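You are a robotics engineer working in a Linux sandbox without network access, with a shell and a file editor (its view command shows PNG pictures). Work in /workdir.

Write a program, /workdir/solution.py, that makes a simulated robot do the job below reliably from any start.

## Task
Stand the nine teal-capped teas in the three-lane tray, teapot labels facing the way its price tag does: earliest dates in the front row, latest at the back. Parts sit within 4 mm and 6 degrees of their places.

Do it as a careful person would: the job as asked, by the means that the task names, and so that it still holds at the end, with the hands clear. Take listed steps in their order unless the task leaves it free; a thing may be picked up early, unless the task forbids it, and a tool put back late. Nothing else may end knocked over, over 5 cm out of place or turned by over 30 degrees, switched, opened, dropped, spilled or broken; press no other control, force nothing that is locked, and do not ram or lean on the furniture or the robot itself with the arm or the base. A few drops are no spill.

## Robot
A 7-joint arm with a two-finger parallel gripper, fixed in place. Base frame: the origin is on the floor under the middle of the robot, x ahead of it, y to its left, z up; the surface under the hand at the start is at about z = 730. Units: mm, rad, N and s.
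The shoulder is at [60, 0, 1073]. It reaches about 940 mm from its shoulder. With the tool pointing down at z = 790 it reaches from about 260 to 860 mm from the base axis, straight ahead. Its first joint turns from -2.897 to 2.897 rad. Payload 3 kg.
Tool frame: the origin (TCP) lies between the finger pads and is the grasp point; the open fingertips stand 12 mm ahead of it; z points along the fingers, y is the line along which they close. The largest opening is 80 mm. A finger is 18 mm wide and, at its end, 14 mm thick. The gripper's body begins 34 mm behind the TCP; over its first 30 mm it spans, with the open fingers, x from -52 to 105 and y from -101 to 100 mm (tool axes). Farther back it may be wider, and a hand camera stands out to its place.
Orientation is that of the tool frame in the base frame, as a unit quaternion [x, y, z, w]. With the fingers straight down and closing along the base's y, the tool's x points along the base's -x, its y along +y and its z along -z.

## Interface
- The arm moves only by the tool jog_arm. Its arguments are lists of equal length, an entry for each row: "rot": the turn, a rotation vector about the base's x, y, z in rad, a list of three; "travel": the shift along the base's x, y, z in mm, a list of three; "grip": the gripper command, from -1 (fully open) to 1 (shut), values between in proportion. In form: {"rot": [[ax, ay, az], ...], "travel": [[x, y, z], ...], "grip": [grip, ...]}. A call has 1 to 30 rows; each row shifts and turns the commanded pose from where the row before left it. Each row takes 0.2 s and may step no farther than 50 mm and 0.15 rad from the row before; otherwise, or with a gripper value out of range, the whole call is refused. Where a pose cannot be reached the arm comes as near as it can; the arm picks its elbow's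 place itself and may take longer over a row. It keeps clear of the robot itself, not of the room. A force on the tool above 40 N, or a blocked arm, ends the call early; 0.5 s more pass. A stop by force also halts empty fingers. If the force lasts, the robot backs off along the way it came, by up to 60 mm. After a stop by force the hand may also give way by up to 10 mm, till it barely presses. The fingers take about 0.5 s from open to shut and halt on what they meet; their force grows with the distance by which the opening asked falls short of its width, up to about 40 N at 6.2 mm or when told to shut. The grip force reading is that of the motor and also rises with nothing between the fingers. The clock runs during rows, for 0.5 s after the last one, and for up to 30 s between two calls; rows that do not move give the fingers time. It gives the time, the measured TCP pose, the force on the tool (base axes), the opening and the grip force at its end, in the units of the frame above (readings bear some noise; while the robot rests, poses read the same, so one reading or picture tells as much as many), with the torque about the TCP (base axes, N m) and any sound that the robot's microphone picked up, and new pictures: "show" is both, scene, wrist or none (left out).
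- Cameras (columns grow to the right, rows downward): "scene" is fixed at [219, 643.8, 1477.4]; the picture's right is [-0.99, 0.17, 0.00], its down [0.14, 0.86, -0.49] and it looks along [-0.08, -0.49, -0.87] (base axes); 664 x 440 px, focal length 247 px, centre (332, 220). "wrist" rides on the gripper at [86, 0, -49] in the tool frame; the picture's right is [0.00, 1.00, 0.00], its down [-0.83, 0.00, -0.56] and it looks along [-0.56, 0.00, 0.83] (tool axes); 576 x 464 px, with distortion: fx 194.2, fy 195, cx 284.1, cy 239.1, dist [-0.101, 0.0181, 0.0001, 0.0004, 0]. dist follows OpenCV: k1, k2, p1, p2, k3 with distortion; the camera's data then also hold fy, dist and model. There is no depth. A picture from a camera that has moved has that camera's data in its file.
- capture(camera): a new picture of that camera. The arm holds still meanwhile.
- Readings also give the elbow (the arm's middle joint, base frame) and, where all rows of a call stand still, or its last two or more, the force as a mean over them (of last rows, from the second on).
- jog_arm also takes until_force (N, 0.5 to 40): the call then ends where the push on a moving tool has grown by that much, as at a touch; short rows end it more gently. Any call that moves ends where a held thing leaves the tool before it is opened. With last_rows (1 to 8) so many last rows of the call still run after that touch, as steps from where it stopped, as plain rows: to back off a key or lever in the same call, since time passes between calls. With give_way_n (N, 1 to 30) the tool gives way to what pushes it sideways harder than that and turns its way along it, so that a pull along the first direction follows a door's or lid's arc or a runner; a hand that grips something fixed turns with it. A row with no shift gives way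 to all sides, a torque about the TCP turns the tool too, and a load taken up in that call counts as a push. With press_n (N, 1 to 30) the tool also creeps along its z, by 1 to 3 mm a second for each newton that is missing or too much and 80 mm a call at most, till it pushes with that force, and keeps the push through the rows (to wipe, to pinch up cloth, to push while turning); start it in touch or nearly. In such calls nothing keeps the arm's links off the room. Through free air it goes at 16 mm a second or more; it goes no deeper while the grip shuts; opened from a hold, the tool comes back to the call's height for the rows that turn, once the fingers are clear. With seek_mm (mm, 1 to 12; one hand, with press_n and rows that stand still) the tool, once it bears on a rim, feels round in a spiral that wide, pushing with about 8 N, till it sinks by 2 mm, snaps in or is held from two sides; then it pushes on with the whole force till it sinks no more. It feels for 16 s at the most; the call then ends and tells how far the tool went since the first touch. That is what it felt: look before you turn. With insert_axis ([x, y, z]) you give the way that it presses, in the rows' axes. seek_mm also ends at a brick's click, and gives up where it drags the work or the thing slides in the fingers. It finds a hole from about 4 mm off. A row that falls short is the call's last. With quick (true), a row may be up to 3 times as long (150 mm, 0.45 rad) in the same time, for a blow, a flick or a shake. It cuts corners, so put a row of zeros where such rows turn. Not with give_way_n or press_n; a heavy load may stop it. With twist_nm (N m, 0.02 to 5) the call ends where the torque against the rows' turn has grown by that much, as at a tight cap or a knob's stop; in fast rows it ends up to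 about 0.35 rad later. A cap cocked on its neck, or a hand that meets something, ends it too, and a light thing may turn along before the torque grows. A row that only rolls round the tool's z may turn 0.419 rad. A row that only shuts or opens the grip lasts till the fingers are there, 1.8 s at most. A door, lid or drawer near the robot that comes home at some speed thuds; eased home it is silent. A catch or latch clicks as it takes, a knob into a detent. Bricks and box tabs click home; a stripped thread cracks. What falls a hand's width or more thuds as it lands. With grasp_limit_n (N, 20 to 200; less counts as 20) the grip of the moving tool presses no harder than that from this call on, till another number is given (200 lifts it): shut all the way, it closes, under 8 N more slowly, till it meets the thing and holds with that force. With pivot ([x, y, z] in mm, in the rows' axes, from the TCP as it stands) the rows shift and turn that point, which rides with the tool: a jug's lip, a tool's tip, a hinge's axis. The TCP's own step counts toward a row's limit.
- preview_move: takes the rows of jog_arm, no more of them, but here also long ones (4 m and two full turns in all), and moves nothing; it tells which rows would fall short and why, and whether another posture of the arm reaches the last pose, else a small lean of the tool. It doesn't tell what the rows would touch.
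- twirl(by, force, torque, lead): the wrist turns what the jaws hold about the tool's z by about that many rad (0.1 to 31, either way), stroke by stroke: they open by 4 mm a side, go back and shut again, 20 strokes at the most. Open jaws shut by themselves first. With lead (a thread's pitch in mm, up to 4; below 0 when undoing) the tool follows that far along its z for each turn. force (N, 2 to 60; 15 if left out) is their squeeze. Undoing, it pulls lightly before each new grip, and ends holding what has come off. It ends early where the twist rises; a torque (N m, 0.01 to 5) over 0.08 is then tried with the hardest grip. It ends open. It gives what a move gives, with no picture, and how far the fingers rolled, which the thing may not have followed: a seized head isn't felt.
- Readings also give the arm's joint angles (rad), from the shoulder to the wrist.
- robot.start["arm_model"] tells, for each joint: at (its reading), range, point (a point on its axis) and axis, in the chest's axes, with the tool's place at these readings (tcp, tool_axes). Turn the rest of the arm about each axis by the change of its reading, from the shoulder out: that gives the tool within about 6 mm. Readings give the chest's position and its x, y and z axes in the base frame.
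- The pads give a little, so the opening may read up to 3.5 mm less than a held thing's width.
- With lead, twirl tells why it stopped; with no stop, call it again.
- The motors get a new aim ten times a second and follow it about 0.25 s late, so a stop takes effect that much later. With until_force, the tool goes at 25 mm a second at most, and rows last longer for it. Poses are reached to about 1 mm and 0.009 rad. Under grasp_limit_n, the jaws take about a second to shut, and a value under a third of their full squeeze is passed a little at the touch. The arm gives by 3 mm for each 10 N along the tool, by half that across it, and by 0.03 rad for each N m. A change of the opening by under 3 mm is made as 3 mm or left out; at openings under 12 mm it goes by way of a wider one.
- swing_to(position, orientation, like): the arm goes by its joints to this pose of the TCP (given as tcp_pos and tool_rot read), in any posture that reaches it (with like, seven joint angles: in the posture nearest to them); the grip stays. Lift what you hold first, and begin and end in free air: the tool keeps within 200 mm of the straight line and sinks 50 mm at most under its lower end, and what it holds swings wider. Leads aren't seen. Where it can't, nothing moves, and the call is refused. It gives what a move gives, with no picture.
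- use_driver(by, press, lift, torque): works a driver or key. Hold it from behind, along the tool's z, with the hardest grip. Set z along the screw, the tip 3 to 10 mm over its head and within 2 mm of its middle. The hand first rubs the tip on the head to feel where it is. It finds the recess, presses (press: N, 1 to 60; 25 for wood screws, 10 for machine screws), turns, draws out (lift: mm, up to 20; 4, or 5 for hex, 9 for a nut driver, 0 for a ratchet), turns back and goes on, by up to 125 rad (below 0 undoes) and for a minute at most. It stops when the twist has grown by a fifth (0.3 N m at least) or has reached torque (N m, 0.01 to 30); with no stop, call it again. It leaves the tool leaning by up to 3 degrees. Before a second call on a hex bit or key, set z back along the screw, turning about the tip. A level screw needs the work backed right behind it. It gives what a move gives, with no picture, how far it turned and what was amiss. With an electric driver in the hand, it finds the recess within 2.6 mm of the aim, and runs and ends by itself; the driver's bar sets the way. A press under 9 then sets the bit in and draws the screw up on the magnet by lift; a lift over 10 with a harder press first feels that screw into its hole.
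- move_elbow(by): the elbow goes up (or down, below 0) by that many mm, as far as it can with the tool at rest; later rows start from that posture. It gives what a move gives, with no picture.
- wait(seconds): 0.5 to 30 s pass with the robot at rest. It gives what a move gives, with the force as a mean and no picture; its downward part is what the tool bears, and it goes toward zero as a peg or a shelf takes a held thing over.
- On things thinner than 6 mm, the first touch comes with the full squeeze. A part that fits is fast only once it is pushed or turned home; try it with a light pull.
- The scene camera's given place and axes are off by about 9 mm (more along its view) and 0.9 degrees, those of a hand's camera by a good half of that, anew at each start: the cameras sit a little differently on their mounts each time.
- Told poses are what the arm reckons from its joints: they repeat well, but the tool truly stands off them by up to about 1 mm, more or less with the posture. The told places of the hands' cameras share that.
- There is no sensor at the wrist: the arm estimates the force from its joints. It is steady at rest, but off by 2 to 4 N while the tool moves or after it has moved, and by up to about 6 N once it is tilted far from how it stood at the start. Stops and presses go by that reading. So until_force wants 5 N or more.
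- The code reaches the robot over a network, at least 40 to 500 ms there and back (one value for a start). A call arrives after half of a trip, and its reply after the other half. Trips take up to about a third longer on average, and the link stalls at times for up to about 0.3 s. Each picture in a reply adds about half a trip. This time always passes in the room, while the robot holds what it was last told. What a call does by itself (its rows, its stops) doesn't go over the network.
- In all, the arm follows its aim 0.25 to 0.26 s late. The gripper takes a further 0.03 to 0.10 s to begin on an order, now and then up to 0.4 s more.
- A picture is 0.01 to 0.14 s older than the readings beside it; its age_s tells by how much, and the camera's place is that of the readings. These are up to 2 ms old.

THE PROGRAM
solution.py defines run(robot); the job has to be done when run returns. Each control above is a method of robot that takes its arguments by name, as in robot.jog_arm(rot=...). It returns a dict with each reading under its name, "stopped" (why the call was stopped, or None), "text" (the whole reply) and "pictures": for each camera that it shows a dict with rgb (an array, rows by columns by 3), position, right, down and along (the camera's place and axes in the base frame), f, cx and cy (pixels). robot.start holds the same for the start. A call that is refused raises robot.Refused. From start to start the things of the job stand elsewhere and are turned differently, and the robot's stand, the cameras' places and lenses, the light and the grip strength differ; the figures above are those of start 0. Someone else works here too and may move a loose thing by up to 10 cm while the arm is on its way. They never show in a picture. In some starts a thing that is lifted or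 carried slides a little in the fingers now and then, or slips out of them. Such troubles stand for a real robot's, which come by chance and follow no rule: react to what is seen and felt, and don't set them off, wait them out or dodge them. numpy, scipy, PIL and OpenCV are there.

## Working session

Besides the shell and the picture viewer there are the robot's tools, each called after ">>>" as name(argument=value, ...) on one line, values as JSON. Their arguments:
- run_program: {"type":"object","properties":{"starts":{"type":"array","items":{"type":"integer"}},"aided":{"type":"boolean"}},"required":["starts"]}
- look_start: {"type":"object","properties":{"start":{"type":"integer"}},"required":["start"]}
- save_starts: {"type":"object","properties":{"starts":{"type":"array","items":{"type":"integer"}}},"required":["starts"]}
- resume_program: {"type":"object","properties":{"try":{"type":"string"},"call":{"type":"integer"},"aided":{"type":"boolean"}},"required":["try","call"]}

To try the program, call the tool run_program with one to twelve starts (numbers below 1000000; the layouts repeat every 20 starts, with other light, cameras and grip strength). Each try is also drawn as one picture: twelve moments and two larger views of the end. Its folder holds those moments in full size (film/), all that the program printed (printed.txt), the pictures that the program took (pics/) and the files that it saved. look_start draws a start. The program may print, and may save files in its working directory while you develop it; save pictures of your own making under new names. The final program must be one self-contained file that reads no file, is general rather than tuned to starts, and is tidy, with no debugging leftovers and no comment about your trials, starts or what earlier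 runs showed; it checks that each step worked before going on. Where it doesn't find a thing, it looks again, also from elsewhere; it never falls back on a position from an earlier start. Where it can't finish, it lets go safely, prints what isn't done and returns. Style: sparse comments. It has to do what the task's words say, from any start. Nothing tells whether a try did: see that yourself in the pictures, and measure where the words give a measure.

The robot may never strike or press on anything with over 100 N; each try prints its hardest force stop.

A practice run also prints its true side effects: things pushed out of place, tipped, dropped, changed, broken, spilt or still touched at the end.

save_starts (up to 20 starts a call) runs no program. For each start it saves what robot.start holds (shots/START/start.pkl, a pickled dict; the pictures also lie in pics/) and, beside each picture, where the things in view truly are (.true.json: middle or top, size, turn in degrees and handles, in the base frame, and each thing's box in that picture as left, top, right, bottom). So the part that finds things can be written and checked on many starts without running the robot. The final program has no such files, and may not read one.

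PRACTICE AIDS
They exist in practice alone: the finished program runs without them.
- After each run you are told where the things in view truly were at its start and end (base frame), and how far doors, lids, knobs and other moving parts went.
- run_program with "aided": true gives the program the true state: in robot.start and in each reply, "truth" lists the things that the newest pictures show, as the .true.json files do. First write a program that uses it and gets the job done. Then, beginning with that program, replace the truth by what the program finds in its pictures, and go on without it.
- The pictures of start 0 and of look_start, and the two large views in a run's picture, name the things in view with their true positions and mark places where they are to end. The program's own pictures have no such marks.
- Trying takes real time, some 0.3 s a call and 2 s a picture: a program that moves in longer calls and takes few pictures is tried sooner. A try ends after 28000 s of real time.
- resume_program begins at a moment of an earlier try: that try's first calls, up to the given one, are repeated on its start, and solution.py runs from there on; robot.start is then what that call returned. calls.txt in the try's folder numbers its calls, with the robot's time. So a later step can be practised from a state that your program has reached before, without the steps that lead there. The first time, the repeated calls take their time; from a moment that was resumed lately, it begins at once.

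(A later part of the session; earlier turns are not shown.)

```bash
cd /workdir && ls -R parts dev | head -50 && cat parts/a_view.py parts/b_bottle.py
```

```text
dev:
ba.py
base.py
col.py
dates0.py
dates1.py
lib.py
m.png
m2.png
meas.py
meas2.py
mont.py
scene0.png
scene12.png
scene18.png
scene6.png
survey.py
t1.py
t2.py
t3.py
t4.py
wrist0.png
wrist12.png
wrist18.png
wrist6.png

parts:
a_view.py
b_bottle.py
c_tray.py
d_date.py
e_plan.py
"""Stand nine teas in the three-lane tray, labels to the front, sorted by expiry date."""
from dataclasses import dataclass, field, replace
from functools import lru_cache
from itertools import combinations, product

import cv2
import numpy as np
from scipy.optimize import least_squares
from scipy.spatial.transform import Rotation

COUNT = 9
TABLE = 730.0
UP = np.array([0.0, 0.0, 1.0])

# Bottle, in mm from its foot; its x axis points through the teapot label.
HEIGHT, RADIUS = 149.5, 29.2
CAP_R, CAP_RIM_R, CAP_LOW, CAP_MID = 19.0, 18.4, 129.1, 139.5
LABEL_LOW, LABEL_TOP, FRONT_BAND, BACK_BAND = 25.0, 105.0, 83.5, 92.2
FRONT_HALF, BACK_HALF = np.radians(67.7), np.radians(49.3)
POT_Z, POT_HALF_HEIGHT, POT_HALF = 58.8, 11.0, np.radians(24.4)
HULL = np.array([(18, 29), (36, 30), (54, 30), (72, 30), (88, 30), (100, 30), (120, 20), (139, 22)], float)

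# Tray, in mm from the middle of its floor; x runs across the lanes, y away from the price tag.
TRAY_FLOOR, WALL_HEIGHT, HALF_LENGTH = 8.8, 31.0, 91.5
LANE_PITCH, ROW_PITCH, RIB_PITCH = 65.0, 60.6, 8.0
RIBS = np.array([lane * LANE_PITCH + k * RIB_PITCH for lane in (-1, 0, 1) for k in range(-3, 4)])
WALLS = LANE_PITCH * np.array([-1.5, -0.5, 0.5, 1.5])


# ---------------------------------------------------------------- geometry

def norm(v):
    return np.linalg.norm(v, axis=-1)


def unit(v):
    return v / (norm(v)[..., None] + 1e-12)


def wrap(angle):
    return (angle + np.pi) % (2 * np.pi) - np.pi


def xyz(x, y, z):
    return np.stack(np.broadcast_arrays(x, y, z), -1).astype(float)


def ring(angle, radius=1.0, z=0.0):
    return xyz(radius * np.cos(angle), radius * np.sin(angle), z)


def at_height(point, z):
    return np.array([point[0], point[1], z])


def apart(a, b):
    return norm((a - b)[..., :2])


def heading(v):
    return np.arctan2(v[..., 1], v[..., 0])


def turn(rotvec):
    return cv2.Rodrigues(np.asarray(rotvec, float))[0]


def rotvec(matrix):
    return Rotation.from_matrix(matrix).as_rotvec()


def swing(a, b):
    """The shortest rotation vector that takes direction a to direction b."""
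    axis = np.cross(a, b)
    return unit(axis) * np.arctan2(norm(axis), a @ b)


@dataclass(frozen=True, eq=False)
class Pose:
    p: np.ndarray
    R: np.ndarray

    def __call__(self, points):
        return np.asarray(points, float) @ self.R.T + self.p

    def __matmul__(self, other):
        return Pose(self(other.p), self.R @ other.R)

    def local(self, points):
        return (points - self.p) @ self.R

    def inverse(self):
        return Pose(-self.p @ self.R, self.R.T)

    def moved(self, shift, rotation=(0, 0, 0), about=None):
        about, R = self.p if about is None else about, turn(rotation)
        return Pose(about + R @ (self.p - about) + shift, R @ self.R)

    @property
    def yaw(self):
        return heading(self.R[:, 0])

    @property
    def axis(self):
        return self.R[:, 2]


def upright(point, yaw=0.0):
    return Pose(np.array(point, float), turn(UP * yaw))


def cap_of(pose):
    return pose(UP * CAP_MID)


def hull_of(bottles):
    """Centres and radii of balls that fill these bottle poses."""
    centres = np.reshape([pose(HULL[:, :1] * UP) for pose in bottles], (-1, 3))
    return centres, np.tile(HULL[:, 1], len(bottles))


def hidden(points, eye, bottles):
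    rays, lengths = unit(points - eye).astype(np.float32), norm(points - eye).astype(np.float32)
    centres, radii = hull_of(bottles)
    along = rays @ (centres - eye).T.astype(np.float32)
    grazing = np.sqrt(np.maximum(norm(centres - eye) ** 2 - (radii + 1.5) ** 2, 0)).astype(np.float32)
    return ((along > grazing) & (grazing < lengths[..., None])).any(-1)


# ---------------------------------------------------------------- pictures

class View:
    """A picture with its camera model and colour channels."""

    def __init__(self, picture, mount, tool=None, opening=80.0):
        axes = np.array([picture["right"], picture["down"], picture["along"]], float).T
        self.told = Pose(np.array(picture["position"], float), Rotation.from_matrix(axes).as_matrix())
        self.focal = np.array([picture["f"], picture.get("fy", picture["f"])])
        self.centre = np.array([picture["cx"], picture["cy"]]) - 0.5
        self.dist = picture.get("dist", np.zeros(5))
        self.size = np.array(picture["rgb"].shape[1::-1])
        self.tool = tool
        self.set_mount(mount)
        self.free = self._hand_mask(opening)
        r, g, b = cv2.split(self._balanced(np.asarray(picture["rgb"], np.float32)))
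        self.grey = 0.3 * r + 0.59 * g + 0.11 * b
        self.cool = np.minimum(g, b) - r - 1.5 * np.maximum(b - 1.15 * g, 0)
        r, g, b, cool = (cv2.GaussianBlur(c, (0, 0), 0.8) for c in (r, g, b, self.cool))
        level = np.maximum(r, g) + 10
        self.teal = cool / level
        self.yellow = (g - b - np.abs(r - g)) / level
        self.red = (r - g - np.abs(g - b)) / level

    def set_mount(self, mount):
        self.camera = self.told @ Pose(mount[:3], turn(mount[3:]))

    def _hand_mask(self, opening):
        free = np.zeros(self.size[::-1], np.uint8)
        free[3:-3, 3:-3] = 1
        if self.tool is not None:
            free[int(self.project(self.tool([24, 0, -34]))[1]):] = 0
            for side, (tip, root) in product((-1, 1), (((0, 15, 13), (0, 20, -10)), ((3, 20, -8), (4, 44, -40)))):
                corners = [(x, side * (opening / 2 + y), z) for x in (-11, 11) for *ys, z in (tip, root) for y in ys]
                cv2.fillConvexPoly(free, cv2.convexHull(self.project(self.tool(corners)).astype(np.int32)), 0)
        return free.astype(np.float32)

    def _balanced(self, rgb):
        pixels = rgb[self.free > 0][::7] + 1
        pale = pixels[pixels.min(1) >= min(0.7, np.median(pixels.min(1) / pixels.max(1))) * pixels.max(1)]
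        white = np.median(pale[pale[:, 1] >= np.percentile(pale[:, 1], 60)], 0)
        return rgb * (150 / white)

    def pixel(self, q):
        """Pixels of points that are given in the camera's axes."""
        k1, k2, p1, p2, k3 = self.dist
        depth = np.maximum(q[..., 2], 0.2 * norm(q[..., :2]) + 1e-6)
        x, y = q[..., 0] / depth, q[..., 1] / depth
        r2 = x * x + y * y
        k = 1 + r2 * (k1 + r2 * (k2 + r2 * k3))
        bent = [x * k + 2 * p1 * x * y + p2 * (r2 + 2 * x * x), y * k + p1 * (r2 + 2 * y * y) + 2 * p2 * x * y]
        return np.stack(bent, -1) * self.focal + self.centre

    def project(self, points):
        return self.pixel(self.camera.local(points))

    def sample(self, channel, points, method=cv2.INTER_LINEAR):
        return pick(channel, self.project(points), method)

    def sees(self, points, bottles=()):
        return (self.sample(self.free, points) > 0.99) & ~hidden(points, self.camera.p, bottles)


def pick(channel, pixels, method=cv2.INTER_LINEAR):
    grid = pixels.astype(np.float32).reshape(-1, pixels.shape[-2] if pixels.ndim > 1 and pixels.size else 1, 2)
    values = cv2.remap(channel, grid, None, method) if grid.size else np.zeros(0)
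    return values.reshape(pixels.shape[:-1])


def blur(image, sigma):
    return cv2.GaussianBlur(image.astype(np.float32), (0, 0), sigma)


def plane(frame, half, step):
    ticks = np.arange(-half, half + step / 2, step)
    return frame(xyz(*np.meshgrid(ticks, ticks), 0))


class Edges:
    """Model edges (point, tangent, outward) matched to the nearest fall of a channel in a view."""

    def __init__(self, view, pose, model, channel, reach, least):
        points, tangents, outward = model
        pixels = view.project(pose(points))
        normals = unit(view.project(pose(points + 0.5 * tangents)) - pixels)[:, ::-1] * [1, -1]
        normals *= np.sign(((view.project(pose(points + 0.5 * outward)) - pixels) * normals).sum(1))[:, None]
        steps = np.arange(-reach - 2, reach + 2.1, 0.5)
        line = pixels[:, None] + steps[:, None] * normals[:, None]
        side = normals[:, None, ::-1] * [1, -1]
        profile = sum(pick(channel, line + k * side) for k in (-1, 0, 1)) / 3
        fall = (profile[:, :-6] + profile[:, 1:-5] - profile[:, 5:-1] - profile[:, 6:]) / 2
        before, peak, after = fall[:, :-2], fall[:, 1:-1], fall[:, 2:]
        offsets = steps[4:-4]
        merit = np.where((peak >= before) & (peak > after) & (peak > least), peak, 0)
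        best = np.arange(len(points)), (merit * (1 - 0.5 * (offsets / reach) ** 2)).argmax(1)
        bend = np.minimum(before[best] - 2 * peak[best] + after[best], -1e-6)
        offset = offsets[best[1]] + 0.25 * (before[best] - after[best]) / bend
        found = merit[best] > 0
        self.view, self.sought = view, len(points)
        self.points, self.normals = points[found], normals[found]
        self.pixels = (pixels + offset[:, None] * normals)[found]

    def errors(self, pose):
        return ((self.view.project(pose(self.points)) - self.pixels) * self.normals).sum(1)


def soften(errors):
    return np.sign(errors) * np.sqrt(np.log1p((errors / 0.6) ** 2))


def fit_pose(find_edges, start, spread, reaches, about=None, axes=np.eye(3)):
    """Refine a pose within its spread (3 shifts, 3 turns); gives the pose and the share of edges that agree."""
    def pose_at(x):
        return start.moved(axes @ (x * spread)[:3], axes @ (x * spread)[3:], about)

    def errors(x):
        pose = pose_at(x)
        return np.concatenate([e.errors(pose) for e in edges])

    x = np.zeros(6)
    for reach in reaches:
        edges = find_edges(pose_at(x), reach)
        if sum(len(e.points) for e in edges) < 8:
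            return start, 0.0
        scale = max(1.0, reach / 3)
        x = least_squares(lambda x: np.r_[soften(errors(x) / scale), x], x, ftol=1e-3, max_nfev=20).x
    return pose_at(x), (np.abs(errors(x)) < 1.2).sum() / sum(e.sought for e in edges)


def select(model, keep):
    return [part[keep] for part in model]


def join(*models):
    return [np.concatenate(parts) for parts in zip(*(np.broadcast_arrays(*model) for model in models))]


# ---------------------------------------------------------------- finding bottles

def cap_edges(view, pose, reach, others=()):
    eye = pose.local(view.camera.p)
    angles = np.linspace(0, 2 * np.pi, 40, endpoint=False)
    facing = ring(angles) @ eye > CAP_R
    parts = []
    for z, up in ((HEIGHT, 1), (CAP_LOW, -1)):
        rim = angles[facing != ((eye[2] - z) * up > 0)]
        parts.append((ring(rim, CAP_RIM_R, z), ring(rim + np.pi / 2), ring(rim, 1, up)))
    for side in (-1, 1):
        if norm(eye[:2]) > 3 * CAP_R:
            angle = heading(eye) + side * np.arccos(CAP_R / norm(eye[:2]))
            parts.append((ring(angle, CAP_R, np.linspace(CAP_LOW + 4, HEIGHT - 3, 4)), UP, ring(angle)))
    model = join(*parts)
    seen = view.sees(pose(model[0] + 2 * model[2]), others)
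    return Edges(view, pose, select(model, seen), view.cool, reach, 6)


def label_edges(view, pose, reach, others=()):
    borders = []
    for middle, half, band in ((0, FRONT_HALF, FRONT_BAND), (np.pi, BACK_HALF, BACK_BAND)):
        for side in (-1, 1):
            angle = middle + side * half
            borders.append((ring(angle, RADIUS, np.arange(LABEL_LOW + 4, 100, 3)), UP, side * ring(angle + np.pi / 2)))
        arc = middle + np.arange(0.08 - half, half - 0.07, 0.1)
        borders += [(ring(arc, RADIUS, z), ring(arc + np.pi / 2), -UP) for z in (LABEL_LOW, band)]
    t = np.radians(np.r_[-50:61:10, 120:161:10, 200:231:10])
    arc, z = POT_HALF * np.cos(t), POT_Z + POT_HALF_HEIGHT * np.sin(t)
    pot = ring(arc, RADIUS, z), ring(arc + np.pi / 2, -np.sin(t), np.cos(t)), -ring(arc + np.pi / 2, np.cos(t), np.sin(t))
    eye, edges = pose.local(view.camera.p), []
    for model, channel, least in ((join(*borders), view.cool, 4), (pot, view.grey, 8)):
        flat = model[0] * [1, 1, 0]
        facing = (unit(flat) * unit(eye - model[0])).sum(1) > 0.14
        edges.append(Edges(view, pose, select(model, facing & view.sees(pose(model[0]), others)), channel, reach, least))
    return edges


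def fit_bottle(views, start, spread, others=(), reaches=(5, 3), axes=np.eye(3)):
    def find_edges(pose, reach):
        return [e for v in views for e in [cap_edges(v, pose, reach, others)] + label_edges(v, pose, reach, others)]
    return fit_pose(find_edges, start, np.array(spread), reaches, cap_of(start), axes)


def fit_cap(view, start, reaches=(6, 3, 2)):
    spread = np.array([20, 20, 8, 0, 0, 0])
    return fit_pose(lambda pose, reach: [cap_edges(view, pose, reach)], start, spread, reaches)


def cap_in_sight(view, pose, others=()):
    rim = pose(ring(np.arange(8) * np.pi / 4, CAP_R + 3, HEIGHT))
    return unit(view.camera.p - cap_of(pose))[2] > 0.5 and view.sees(rim, others).all()


def teal_discs(view):
    """Rough poses of standing bottles, from teal patches that are as large as a cap."""
    step = 3.0
    half = min(1.9 * (view.camera.p[2] - TABLE - CAP_MID), 1100)
    grid = plane(upright(at_height(view.camera.p, TABLE + 5 + CAP_MID)), half, step)
    teal = view.sample(((view.teal > 0.2) * view.free).astype(np.float32), grid)
    score = blur(teal, 10 / step)
    peaks = (score > 0.7) & (score >= cv2.dilate(score, np.ones((15, 15))))
    return [upright(point - UP * CAP_MID) for point in grid[peaks]]


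def standing_caps(view):
    caps = []
    for rough in teal_discs(view):
        if cap_in_sight(view, rough):
            pose, support = fit_cap(view, rough)
            if support > 0.65 and -25 < pose.p[2] - TABLE < 40 and all(apart(pose.p, c.p) > 30 for c in caps):
                caps.append(pose)
    return caps


def group_sightings(views, radius):
    """Lists of (view, pose) that show the same standing bottle."""
    groups = []
    for view in views:
        for pose in standing_caps(view):
            gaps = [apart(np.mean([p.p for _, p in group], 0), pose.p) for group in groups]
            if gaps and min(gaps) < radius:
                groups[np.argmin(gaps)].append((view, pose))
            else:
                groups.append([(view, pose)])
    return groups


def label_turn(views, pose, others=()):
    """The turn about the bottle's own axis that lays the label pattern best on what is seen."""
    angles, z = np.meshgrid(np.radians(np.arange(0, 360, 3)), np.arange(LABEL_LOW + 6, LABEL_TOP - 3, 3))
    points, normals = pose(ring(angles, RADIUS, z)), ring(angles) @ pose.R.T
    front, back = np.abs(wrap(angles)) < FRONT_HALF, np.abs(wrap(angles - np.pi)) < BACK_HALF
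    pattern = np.where(front | back, -0.07, -0.4)
    pattern[(front & (z > FRONT_BAND)) | (back & (z > BACK_BAND))] = 0.15
    pattern[np.hypot(wrap(angles) / POT_HALF, (z - POT_Z) / POT_HALF_HEIGHT) < 1] = 0.03
    total, weights = np.zeros(z.shape), np.full(z.shape, 1e-9)
    for view in views:
        ray = view.camera.p - points
        weight = np.clip((unit(ray) * normals).sum(-1) - 0.12, 0, 1) / norm(ray) * view.sees(points, others)
        total += weight * view.sample(view.teal, points)
        weights += weight
    misfit = [(weights * np.minimum(np.abs(total / weights - np.roll(pattern, k, 1)), 0.35) ** 2).sum()
              for k in range(z.shape[1])]
    return angles[0, np.argmin(misfit)]


def standing_bottles(views):
    rough = []
    for group in sorted(group_sightings(views, 14), key=len, reverse=True):
        pose = upright(np.median([p.p for _, p in group], 0))
        expected = sum(cap_in_sight(view, pose, rough) for view in views)
        if len(group) >= max(2, 0.5 * expected) and all(apart(pose.p, other.p) > 45 for other in rough):
            rough.append(pose)
    bottles = []
    for pose in rough:
        others = [other for other in rough if other is not pose]
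        near = sorted(views, key=lambda view: norm(view.camera.p - pose.p) + 1e3 * (not view.sees(cap_of(pose))))[:6]
        pose = upright(pose.p, label_turn(near, pose, others))
        bottles.append(fit_bottle(near, pose, (5, 5, 5, 0, 0, 0.2), others)[0])
    return bottles
```

```bash
cd /workdir && cat parts/c_tray.py parts/d_date.py parts/e_plan.py
```

```text
# ---------------------------------------------------------------- finding the tray

def tray_edges(view, pose, reach, bottles=()):
    across, along = np.eye(3)[:2]
    x, y = (a.ravel() for a in np.meshgrid(RIBS, (-75, -38, 0, 38, 75)))
    grooves = (RIBS + RIB_PITCH / 2).reshape(3, -1)[:, :-1].ravel()
    model = join(*[(xyz(x + side * RIB_PITCH / 4, y, 0), along, side * across) for side in (-1, 1)],
                 (xyz(RIBS, -HALF_LENGTH, 0), across, -along), (xyz(grooves, HALF_LENGTH, 0), across, -along))
    points, eye = model[0], pose.local(view.camera.p)
    rim = points + (eye - points) * WALL_HEIGHT / eye[2]
    in_lane = np.abs(rim[:, 0] - np.round(points[:, 0] / LANE_PITCH) * LANE_PITCH) < LANE_PITCH / 2 - 4
    behind_tag = (rim[:, 1] < -HALF_LENGTH) & (np.abs(rim[:, 0]) < 45)
    seen = in_lane & ~behind_tag & (rim[:, 1] < HALF_LENGTH) & (norm(eye - points) < 400)
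    return Edges(view, pose, select(model, seen & view.sees(pose(points), bottles)), view.grey, reach, 6)


def fit_tray(views, start, bottles=()):
    def find_edges(pose, reach):
        return [tray_edges(view, pose, reach, bottles) for view in views]
    return fit_pose(find_edges, start, np.array([2, 2, 0.5, 0, 0, 0.01]), (2, 2))


def top_view(views, grid, bottles):
    """Fine detail in a level plane, averaged over the views that see it."""
    total, count = 0.0, 0.5
    for view in views:
        grey = view.sample(view.grey, grid)
        seen = cv2.erode(view.sees(grid, bottles).astype(np.float32), np.ones((5, 5)))
        total = total + seen * np.clip(grey / (blur(grey, 4) + 5) - 1, -0.3, 0.3)
        count = count + seen
    return (total / count).astype(np.float32)


def striped_patch(views, centre):
    """Middle and direction of the largest patch of parallel stripes at the height of the tray's floor."""
    step = 1.5
    grid = plane(upright(at_height(centre, TABLE + TRAY_FLOOR)), 540, step)
    tensor = 0
    for view in views:
        grey = view.sample(view.grey, grid)
        ripple = np.clip((blur(grey, 0.7) - blur(grey, 1.8)) / (blur(grey, 6) + 20), -0.08, 0.08)
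        slope = cv2.Scharr(ripple, -1, 1, 0) + 1j * cv2.Scharr(ripple, -1, 0, 1)
        tensor = tensor + slope ** 2 * cv2.erode(view.sample(view.free, grid), np.ones((7, 7)))
    tensor = blur(tensor.real, 45 / step) + 1j * blur(tensor.imag, 45 / step)
    best = np.unravel_index(np.abs(tensor).argmax(), tensor.shape)
    return upright(grid[best], np.angle(tensor[best]) / 2)


def find_tray(views, centre, bottles):
    x, y = np.meshgrid(np.arange(-112, 113), np.arange(-112, 113))

    def lines(places, half_width):
        drawn = (np.abs(x[..., None] - places).min(-1) <= half_width) & (np.abs(y) < HALF_LENGTH)
        return blur(drawn, 0.8) - blur(drawn, 4)

    patch, ribs, walls, matches = striped_patch(views, centre), lines(RIBS, 2), lines(WALLS, 1.5), []
    for twist in np.radians([-2, -1, 0, 1, 2]):
        frame = patch.moved(0, UP * twist)
        grid = plane(frame, 192, 1.0)
        score = cv2.matchTemplate(top_view(views, grid, bottles), ribs, cv2.TM_CCOEFF_NORMED)
        score += cv2.matchTemplate(top_view(views, grid + UP * WALL_HEIGHT, bottles), walls, cv2.TM_CCOEFF_NORMED)
        _, best, _, (column, row) = cv2.minMaxLoc(score)
        matches.append((best, Pose(grid[row + 112, column + 112], frame.R)))
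    score, pose = max(matches, key=lambda match: match[0])
    pose, support = fit_tray(views, pose, bottles)
    DEBUG('tray', score, support)
    return pose if score > 0.4 and support > 0.5 else None


def shows_tag(view, tray):
    face = xyz(*np.meshgrid(np.arange(-30, 31, 6), -HALF_LENGTH - 11, np.arange(12, 33, 4)))
    return (view.sample(view.red, tray(face)) > 0.25).mean() > 0.4


def calibrate(views, mount, tray=None):
    """How the hand camera truly sits: the offset under which all views agree on the caps and the tray."""
    groups = [group for group in group_sightings(views, 14 if tray else 36) if len(group) > 2]
    things = [upright(np.median([p.p for _, p in group], 0)) for group in groups]
    edges = [[cap_edges(view, pose, 2) for view, pose in group] for group in groups]
    if tray:
        edges.append([tray_edges(view, fit_tray([view], tray, things)[0], 2, things) for view in views])
        things.append(upright(at_height(tray.p, TABLE + TRAY_FLOOR), tray.yaw))
    first = 6 + 4 * len(things)
    spread = np.r_[4, 4, 7, [0.01] * 3, [20, 20, 20, 0.05] * len(things), ([0.25] * 3 + [0.0007] * 3) * len(views)]
    if tray:
        spread[first - 2] = 0.5

    def errors(x):
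        value = x * spread
        for view, wobble in zip(views, value[first:].reshape(-1, 6)):
            view.set_mount(value[:6] + wobble)
        poses = [thing.moved(v[:3], UP * v[3]) for thing, v in zip(things, value[6:first].reshape(-1, 4))]
        return np.concatenate([0.5 * soften(e.errors(pose) / scale) for pose, own in zip(poses, edges) for e in own] + [x])

    x = np.r_[mount, np.zeros(len(spread) - 6)] / spread
    for scale in (2, 1) if tray else (10, 2):
        x = least_squares(errors, x, ftol=1e-4, max_nfev=15).x
    DEBUG('calib', (x * spread)[:6], 'wobble', np.abs((x * spread)[first:].reshape(-1, 6)).max(0), len(groups))
    for view in views:
        view.set_mount((x * spread)[:6])
    return (x * spread)[:6]


# ---------------------------------------------------------------- reading dates

# Strokes of a bold sans-serif type in hundredths of an em: advance width, then polylines.
GLYPHS = {
    " ": "28",
    "0": "56|28 64 18 61 12 50 11 34 12 19 18 8 28 4 38 8 43 19 45 34 43 50 38 61 28 64",
    "1": "56|11 53 27 63 30 63 30 5|12 5 48 5",
    "2": "56|11 53 17 62 28 64 39 61 44 50 39 38 17 18 10 6 46 5",
    "3": "56|11 55 17 62 28 64 39 61 43 52 39 41 25 35 40 31 45 20 41 8 28 4 15 7 10 15",
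    "4": "56|39 5 39 63 35 63 7 20 50 19",
    "5": "56|44 63 15 63 13 36 22 39 32 40 42 35 46 23 41 9 28 4 16 7 11 14",
    "6": "56|43 58 38 63 29 64 18 60 12 48 11 32 13 16 19 7 29 4 40 8 45 22 41 35 31 39 20 36 12 28",
    "7": "56|9 63 45 63 44 58 31 37 25 21 23 5",
    "8": "56|28 36 16 41 12 51 17 62 28 65 39 62 43 51 39 41 28 36 15 31 10 19 15 7 28 4 41 7 46 19 41 31 28 36",
    "9": "56|12 12 17 6 26 4 38 9 43 20 45 36 42 53 37 62 27 65 15 60 10 46 14 33 24 29 35 31 43 40",
    "A": "72|10 5 33 63 39 63 62 5|18 23 54 23",
    "B": "72|14 35 48 35 58 30 61 19 57 9 45 5 14 5 14 63 43 63 54 60 57 51 53 41 44 36",
    "C": "72|61 53 53 61 39 64 24 61 14 50 11 35 14 19 24 8 39 5 53 8 62 18",
    "D": "72|14 5 14 63 36 63 50 59 59 48 61 35 59 21 50 10 37 5 14 5",
    "E": "67|56 63 14 63 14 5 58 5|14 35 53 35",
    "F": "61|52 63 14 63 14 5|14 31 51 31",
    "G": "78|62 54 54 61 40 64 24 61 14 50 11 35 14 19 24 8 40 5 54 7 65 14 65 31 44 31",
    "J": "56|26 63 41 63 41 20 37 8 26 4 15 7 9 15",
    "L": "61|14 63 14 5 54 5",
    "M": "83|13 5 13 63 20 63 42 5 63 63 70 63 70 5",
    "N": "72|13 5 13 63 19 63 53 5 59 5 59 63",
    "O": "78|39 64 24 61 14 50 11 35 14 19 24 8 39 5 54 8 64 19 67 35 64 50 54 61 39 64",
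    "P": "67|14 5 14 63 39 63 52 59 56 47 52 35 39 30 14 30",
    "R": "72|14 5 14 63 43 63 55 59 59 48 55 36 42 32 14 32|43 30 60 5",
    "S": "67|53 56 46 63 33 65 19 62 13 51 19 41 33 36 49 31 56 20 50 8 34 4 18 7 11 15",
    "T": "61|6 63 55 63|31 63 31 5",
    "U": "72|13 63 13 25 16 13 24 6 36 5 48 6 56 13 59 25 59 63",
    "V": "67|10 63 31 5 36 5 57 63",
    "X": "67|13 63 55 5|54 63 12 5",
    "Y": "67|12 63 33 31 55 63|33 31 33 5",
}
MONTHS = "JAN FEB MAR APR MAY JUN JUL AUG SEP OCT NOV DEC".split()
DATE_Z, EM, GRAIN = 47.5, 6.4, 0.25
# Year, month and day: the texts that may stand there, and their middle along the label in mm.
FIELDS = [([str(year) for year in range(20, 40)], 19.6), (MONTHS, 7.0), ([f"{day:02d}" for day in range(1, 32)], -5.3)]


def on_back_label(along, up):
    return ring(np.pi + np.asarray(along) / RADIUS, RADIUS, DATE_Z + np.asarray(up))


@lru_cache(maxsize=None)
def ink(text):
    fine = 4
    width, height = round((4.2 * len(text) + 9) / GRAIN), round(14 / GRAIN)
    image = np.zeros((height * fine, width * fine), np.uint8)
    scale = EM / 100 / GRAIN * fine
    glyphs = [GLYPHS[letter].split("|") for letter in text]
    advances = [int(glyph[0]) - 9 * (text[i:i + 2] == "AY") for i, glyph in enumerate(glyphs)]
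    left = -sum(advances) / 2
    for glyph, advance in zip(glyphs, advances):
        for stroke in glyph[1:]:
            points = (np.array(stroke.split(), float).reshape(-1, 2) + [left, -34]) * [scale, -scale]
            points += np.array(image.shape[::-1]) / 2
            cv2.polylines(image, [points.astype(np.int32)], False, 255, round(12 * scale))
        left += advance
    return cv2.resize(image.astype(np.float32) / 255, (width, height), interpolation=cv2.INTER_AREA)


def field_evidence(view, pose, texts, middle, others):
    """Log-likelihood of each text at one place of the date line; zeros where nothing is legible."""
    half = 2.4 * len(texts[0]) + 0.3 * (len(texts[0]) - 3)
    ends = on_back_label(middle + np.array([-half, half]), np.array([[-3], [3]]))
    pixels = view.project(pose(on_back_label(middle + np.array([0, 1, 0]), [0, 0, -1])))
    jacobian = (pixels[1:] - pixels[0]).T
    if not view.sees(pose(ends), others).all() or np.linalg.det(jacobian) < 0.5:
        return np.zeros(len(texts))
    grid = np.meshgrid(middle + np.arange(-half - 2, half + 2, GRAIN), np.arange(4.7, -4.7, -GRAIN))
    strips = []
    for slope in (-0.06, 0, 0.06):
        points = pose(on_back_label(grid[0], grid[1] + slope * (grid[0] - middle)))
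        grey = view.sample(view.grey, points, cv2.INTER_LANCZOS4)
        light = np.polyval(np.polyfit(grid[0][0], grey.mean(0), 1), grid[0][0])
        strips.append((1 - grey / np.maximum(light, 1)).astype(np.float32))
    ticks = np.arange(-14, 15) * GRAIN
    spread = norm(np.stack(np.meshgrid(ticks, ticks), -1) @ jacobian.T)
    size = (round(2 * half / GRAIN), round(5.8 / GRAIN))
    matches = []
    for sharpness in (0.6, 0.85, 1.15, 1.5):
        kernel = np.exp(-0.5 * (spread / sharpness) ** 2)
        drawn = [cv2.filter2D(ink(text), -1, kernel) for text in texts]
        drawn = [cv2.getRectSubPix(d, size, ((d.shape[1] - 1) / 2, (d.shape[0] - 1) / 2)) for d in drawn]
        matches.append([max(cv2.matchTemplate(s, d, cv2.TM_CCOEFF_NORMED).max() for s in strips) for d in drawn])
    match = np.clip(max(matches, key=max), 0, 1)
    DEBUG('field', [(texts[i], round(float(match[i]), 3)) for i in np.argsort(-match)[:3]], np.round(np.linalg.svd(jacobian)[1], 2), np.argmax(np.max(matches, 1)))
    if match.max() < 0.7:
        return np.zeros(len(texts))
    misfit = np.log(1.03 - match ** 2)
    return 6 * min(np.linalg.svd(jacobian)[1][1], 2.0) ** 2 * (misfit.min() - misfit)


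def date_evidence(view, pose, others):
    return [field_evidence(view, pose, texts, middle, others) for texts, middle in FIELDS]


def pooled(*evidences):
    return [sum(parts) for parts in zip(*evidences)]


def margins(evidence):
    return np.array([np.diff(np.sort(scores))[-1] for scores in evidence])


def decide_dates(evidences):
    """(year, month, day) indices for each bottle; readings that hardly differ count as one batch."""
    def fit(group):
        return sum(scores.max() for scores in pooled(*(evidences[i] for i in group)))

    groups = [[i] for i in range(len(evidences))]
    while len(groups) > 1:
        loss, a, b = min((fit(a) + fit(b) - fit(a + b), a, b) for a, b in combinations(groups, 2))
        if loss > 5:
            break
        groups = [group for group in groups if group not in (a, b)] + [a + b]
    dates = {i: tuple(int(scores.argmax()) for scores in pooled(*(evidences[k] for k in group)))
             for group in groups for i in group}
    return [dates[i] for i in range(len(evidences))]


def date_text(date):
    return " ".join(texts[i] for (texts, _), i in zip(FIELDS[::-1], date[::-1]))


# ---------------------------------------------------------------- planning

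SHOULDER = np.array([60.0, 0.0, 1073.0])
DOWN = np.diag([-1.0, 1.0, -1.0])
CLUTTER_TOP = TABLE + 62
ROLL_MIDDLE, ROLL_RANGE = np.pi / 4, 2.7
HAND = np.array(
    [(x, y, -54, 20) for x in (-28, -7, 14) for y in range(-84, 85, 24)]
    + [(0, y, -85, 32) for y in (-70, -35, 35, 70)] + [(0, 0, z, 56) for z in (-110, -160, -210)]
    + [(93, y, -57, 23) for y in (-13, 13)] + [(65, 0, -78, 18)], float)


def tool_axes(yaw, pitch=0.0):
    """Fingers down and the camera looking along yaw; a positive pitch raises its gaze."""
    return turn(UP * yaw) @ turn([0, -pitch, 0]) @ DOWN


def lean_and_yaw(R):
    lean = swing(-UP, R[:, 2])
    return lean, heading(-(turn(-lean) @ R)[:, 0])


def bearing(point):
    return heading(point - SHOULDER)


def wrist_roll(tool):
    """How far the last joint stands from the middle of its range."""
    return wrap(lean_and_yaw(tool.R)[1] - bearing(tool.p) - ROLL_MIDDLE)


def stretch(tool):
    flange = tool.p - 207 * tool.axis - SHOULDER
    return norm(flange - 88 * unit(flange - tool.axis * (flange @ tool.axis)))


def reachable(tool):
    return stretch(tool) < 714 and norm(tool.p[:2]) > 315 and abs(wrist_roll(tool)) < ROLL_RANGE


def within_reach(tool):
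    outward = ring(bearing(tool.p))
    for _ in range(150):
        if stretch(tool) < 714 and norm(tool.p[:2]) > 315:
            break
        tool = tool.moved(outward * (4 if norm(tool.p[:2]) < 400 else -4))
    return tool


def hand_balls(opening):
    fingers = [(0, side * (opening / 2 + y), z, r) for side in (-1, 1) for y, z, r in ((7, 4, 9), (10, -8, 11), (18, -25, 17))]
    return np.vstack([fingers, HAND])


def lowest_height(places, R, bottles, margin, opening=80.0):
    """How low the TCP may sink straight down at each place before the hand nears a bottle or other things."""
    balls = hand_balls(opening)
    offsets = balls[:, :3] @ R.T
    centres, radii = hull_of(bottles)
    shifted = (centres[None] - offsets[:, None]).reshape(-1, 3)
    reach = (radii[None] + balls[:, 3:] + margin).ravel()
    overlap = reach ** 2 - ((places[:, None, :2] - shifted[:, :2]) ** 2).sum(-1)
    needed = np.where(overlap > 0, shifted[:, 2] + np.sqrt(np.abs(overlap)), 0)
    return needed.max(1, initial=CLUTTER_TOP + margin + (balls[:, 3] - offsets[:, 2]).max())


def open_ground(points):
    """Half-planes of the space that is known to be free of walls: round these points and toward the robot."""
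    outline = np.vstack([p + ring(np.arange(12) * np.pi / 6, 135) for p in [*points, np.zeros(3)]])
    corners = cv2.convexHull(outline[:, :2].astype(np.float32))[:, 0]
    normals = unit(np.roll(corners, -1, 0) - corners)[:, ::-1] * [1, -1]
    return normals, (normals * corners).sum(1)


def stays_inside(places, R, ground):
    normals, limits = ground
    extent = ((HAND[:, :3] @ R.T)[:, :2] @ normals.T + HAND[:, 3:]).max(0)
    return (places[..., :2] @ normals.T + extent < limits).all(-1)


def date_views(pose, others, model):
    """Tool poses from which to read a bottle, with the pixels per mm that each gives on year, month and day."""
    camera = model.tool.inverse() @ model.camera
    ends = np.array([middle + side * 2.2 * len(texts[0]) for texts, middle in FIELDS for side in (-1, 1)])
    marks = pose(on_back_label(ends[:, None] + [0, 1, 0], [0, 0, -1]))
    sides, distances = np.meshgrid(np.radians(np.arange(-48, 85, 12)), (75, 90, 110, 135, 165))
    eyes = pose(ring(np.pi + sides.ravel(), distances.ravel()))
    near = [pose] + [other for other in others if apart(other.p, pose.p) < 400]
    ground = open_ground([b.p for b in [pose] + others])
    usable = cv2.erode(model.free, np.ones((41, 41)))
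    tools, qualities = [], []
    for yaw, pitch in product(np.radians(np.arange(0, 360, 15)), PITCHES):
        R = tool_axes(yaw, pitch)
        places = eyes - R @ camera.p
        places[:, 2] = lowest_height(places, R, near, 8)
        for place in places[stays_inside(places, R, ground)]:
            tool = Pose(place, R)
            eye = tool @ camera
            pixels = model.pixel(eye.local(marks))
            jacobians = pixels[:, 1:] - pixels[:, :1]
            quality = np.linalg.svd(jacobians, compute_uv=False)[:, 1]
            quality *= (np.linalg.det(jacobians) > 0) * pick(usable, pixels[:, 0])
            if quality.max() > 0.7 and reachable(tool) and reachable(Pose(at_height(place, HOVER), R)):
                quality *= ~hidden(marks[:, 0], eye.p, near[1:])
                tools.append(tool)
                qualities.append(quality.reshape(3, 2).min(1))
    return tools, np.reshape(qualities, (-1, 3))


HOVER = TABLE + 215
PITCHES = (0.0,)
```

```bash
cd /workdir && cat dev/lib.py dev/t1.py dev/t4.py; cat dev/base.py; cat solution.py; ls runs; ls runs/005_start10 | head -120
```

```text
import glob,pickle,time,sys,numpy as np
np.set_printoptions(suppress=True,precision=4,linewidth=200)
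def DEBUG(*a): print('   #',*a)
for f in sorted(glob.glob('/workdir/parts/*.py')): exec(compile(open(f).read(),f,'exec'))
def loadv(f,mount=np.zeros(6)):
    st,r=pickle.load(open(f,'rb'))
    v=View(r['pictures']['wrist'],mount,Pose(np.array(st['tcp_pos']),Rotation.from_quat(st['tool_rot']).as_matrix()),st['opening'])
    v.rgb=r['pictures']['wrist']['rgb'];v.truth=r.get('truth',[]);v.st=st;v.name=f
    v.B=[upright([*t['centre'][:2],t['foot_top_z'][0]],np.radians(t['yaw']-90)) for t in v.truth if t['name']=='teal-capped tea bottle']
    return v
def draw(v,edges=(),pts=(),k=2):
    im=cv2.resize(v.rgb*(0.5+0.5*v.free[...,None]),None,fx=k,fy=k,interpolation=cv2.INTER_CUBIC).clip(0,255).astype(np.uint8)
    def dot(u,c): cv2.circle(im,tuple(np.round((u+.5)*k-.5).astype(int).tolist()),1,c,-1)
    for e,pose in edges:
        for u,r in zip(e.pixels,e.errors(pose)): dot(u,(255,255,0) if abs(r)<1.2 else (255,0,0))
    for p in pts:
        for u in v.project(np.reshape(p,(-1,3))): dot(u,(255,0,255))
    return im
def save(ims,cols,name='dev/m.png'):
    ims=list(ims)
    while len(ims)%cols: ims.append(ims[0]*0)
    cv2.imwrite(name,np.vstack([np.hstack(ims[i:i+cols]) for i in range(0,len(ims),cols)])[:,:,::-1])
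exec(open('dev/lib.py').read())
for s in (10,9,18,12):
    D=f'runs/005_start{s}/';V=[loadv(f) for f in sorted(glob.glob(D+'*s.pkl'))]
    print(s,np.load(D+'c.npy'));t=time.time()
    m=calibrate(V,np.zeros(6));print(time.time()-t)
    B=standing_bottles(V);print(time.time()-t)
    T=find_tray(V,np.mean([b.p for b in B],0),B);print(time.time()-t)
    m=calibrate(V,m,T);T,su=fit_tray(V,T,B);B=standing_bottles(V);print(time.time()-t)
    print('tray',T([0,-3.8,0]),np.degrees(T.yaw),su,[t['centre'] for v in V for t in v.truth if t['name']=='three-lane tray'][:1])
    E=[]
    for b in B:
        t=min(V[0].B,key=lambda t:norm(t.p-b.p));E.append([*(b.p-t.p),np.degrees(wrap(b.yaw-t.yaw))])
    print(np.round(E,1).T)
exec(open('dev/lib.py').read())
for s in (10,12):
  D=f'runs/005_start{s}/';v=loadv(D+'002s.pkl',np.load(D+'c.npy'))
  for PITCHES in ((0,),(0,.3),(0,.3,.6)):
    t=time.time();o=[]
    for b in v.B:
        T,Q=date_views(b,[x for x in v.B if x is not b],v);o.append('/'.join(f'{q:.1f}' for q in Q.max(0,initial=0)))
    print(s,PITCHES,*o,round(time.time()-t,1))
import numpy as np, cv2, pickle
from scipy.spatial.transform import Rotation as Rot
def Rz(a): return Rot.from_rotvec([0,0,a]).as_matrix()
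def Ry(a): return Rot.from_rotvec([0,a,0]).as_matrix()
DOWN=np.diag([-1.,1,-1])
CAM=np.array([86.,0,-49])
class H:
    def __init__(s,robot):
        s.r=robot; s.st=robot.start; s.log=[]
    def pose(s): return np.array(s.st['tcp_pos']),Rot.from_quat(s.st['tool_rot']).as_matrix()
    def go(s,p,R,grip=-1,step=45,show=None,**k):
        p0,R0=s.pose(); d=np.array(p)-p0; w=Rot.from_matrix(R@R0.T).as_rotvec()
        n=int(max(1,np.ceil(np.linalg.norm(d)/step),np.ceil(np.linalg.norm(w)/.14)))
        while n>0:
            m=min(n,29)
            s.st=s.r.jog_arm(rot=[list(w/n)]*m+[[0,0,0]],travel=[list(d/n)]*m+[[0,0,0]],grip=[grip]*(m+1),**k)
            d=d*(1-m/n); w=w*(1-m/n); n-=m
        print('go',np.round(p),s.st['tcp_pos'],s.st['stopped'],s.st['joint angles'],s.st['contact_force'],s.st['opening'],s.st['grasp_force'],s.st['clock'])
    def pic(s,name,cam='wrist'):
        r=s.r.capture(camera=cam); 
        pickle.dump((s.st,r),open(name+'.pkl','wb')); return r
import numpy as np, cv2, pickle
from scipy.spatial.transform import Rotation as Rot
def Rz(a): return Rot.from_rotvec([0,0,a]).as_matrix()
def Ry(a): return Rot.from_rotvec([0,a,0]).as_matrix()
DOWN=np.diag([-1.,1,-1])
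CAM=np.array([86.,0,-49])
class H:
    def __init__(s,robot):
        s.r=robot; s.st=robot.start; s.log=[]
    def pose(s): return np.array(s.st['tcp_pos']),Rot.from_quat(s.st['tool_rot']).as_matrix()
    def go(s,p,R,grip=-1,step=45,show=None,**k):
        p0,R0=s.pose(); d=np.array(p)-p0; w=Rot.from_matrix(R@R0.T).as_rotvec()
        n=int(max(1,np.ceil(np.linalg.norm(d)/step),np.ceil(np.linalg.norm(w)/.14)))
        while n>0:
            m=min(n,29)
            s.st=s.r.jog_arm(rot=[list(w/n)]*m+[[0,0,0]],travel=[list(d/n)]*m+[[0,0,0]],grip=[grip]*(m+1),**k)
            d=d*(1-m/n); w=w*(1-m/n); n-=m
        print('go',np.round(p),s.st['tcp_pos'],s.st['stopped'],s.st['joint angles'],s.st['contact_force'],s.st['opening'],s.st['grasp_force'],s.st['clock'])
    def pic(s,name,cam='wrist'):
        r=s.r.capture(camera=cam); 
        pickle.dump((s.st,r),open(name+'.pkl','wb')); return r
def run(robot):
    def sh(r): print(r['clock'],r['tcp_pos'],r['tool_rot'],r['joint angles'],r['stopped'])
    print(robot.preview_move(rot=[[0,0,0]],travel=[[900,0,0]],grip=[-1]))
    print(robot.preview_move(rot=[[0,0,0]],travel=[[10,0,0]],grip=[-1]))
    for p,roll in(([250,600,980],2.6),([700,100,980],-2.6),([836,130,960],0),([240,240,960],1)):
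        az=np.arctan2(p[1],p[0]-60);psi=az+.785+roll
        try: sh(robot.swing_to(position=p,orientation=list(Rot.from_matrix(Rz(psi)@DOWN).as_quat()),like=[az,.1,0,2.2,0,.8,az-psi]))
        except robot.Refused as e: print(e)
        sh(robot.wait(seconds=.5))
    sh(robot.jog_arm(rot=[[0,0,-.14]]*20,travel=[[10,0,0]]*20,grip=[-1]*20))
    r=robot.move_elbow(by=200);sh(r);print(r['text'][-200:],list(r))
002_start1
003_start0
004_start0
005_start10
005_start12
005_start18
005_start9
006_start12
001s.pkl
002s.pkl
003s.pkl
004s.pkl
005s.pkl
006s.pkl
007s.pkl
008s.pkl
009s.pkl
010s.pkl
011d0.pkl
012d0.pkl
013d0.pkl
014d1.pkl
015d1.pkl
016d1.pkl
017d2.pkl
018d2.pkl
019d2.pkl
020d3.pkl
021d3.pkl
022d3.pkl
023d4.pkl
024d4.pkl
025d4.pkl
026d5.pkl
027d5.pkl
028d5.pkl
029d6.pkl
030d6.pkl
031d6.pkl
032d7.pkl
033d7.pkl
034d7.pkl
035d8.pkl
036d8.pkl
037d8.pkl
038p4.pkl
039g4.pkl
040l4.pkl
041c4.pkl
042v4.pkl
043p3.pkl
044g3.pkl
045l3.pkl
046c3.pkl
047v3.pkl
048p2.pkl
049g2.pkl
050l2.pkl
051c2.pkl
052v2.pkl
053p1.pkl
054g1.pkl
055l1.pkl
056c1.pkl
057v1.pkl
058p0.pkl
059g0.pkl
060l0.pkl
061c0.pkl
062v0.pkl
063p8.pkl
064g8.pkl
065l8.pkl
066c8.pkl
067v8.pkl
068p7.pkl
069g7.pkl
070l7.pkl
071c7.pkl
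072v7.pkl
073p5.pkl
074g5.pkl
075l5.pkl
076c5.pkl
077v5.pkl
078p6.pkl
079g6.pkl
080l6.pkl
081c6.pkl
082v6.pkl
c.npy
calls.txt
film
film.png
pics
printed.txt
solution.py
```

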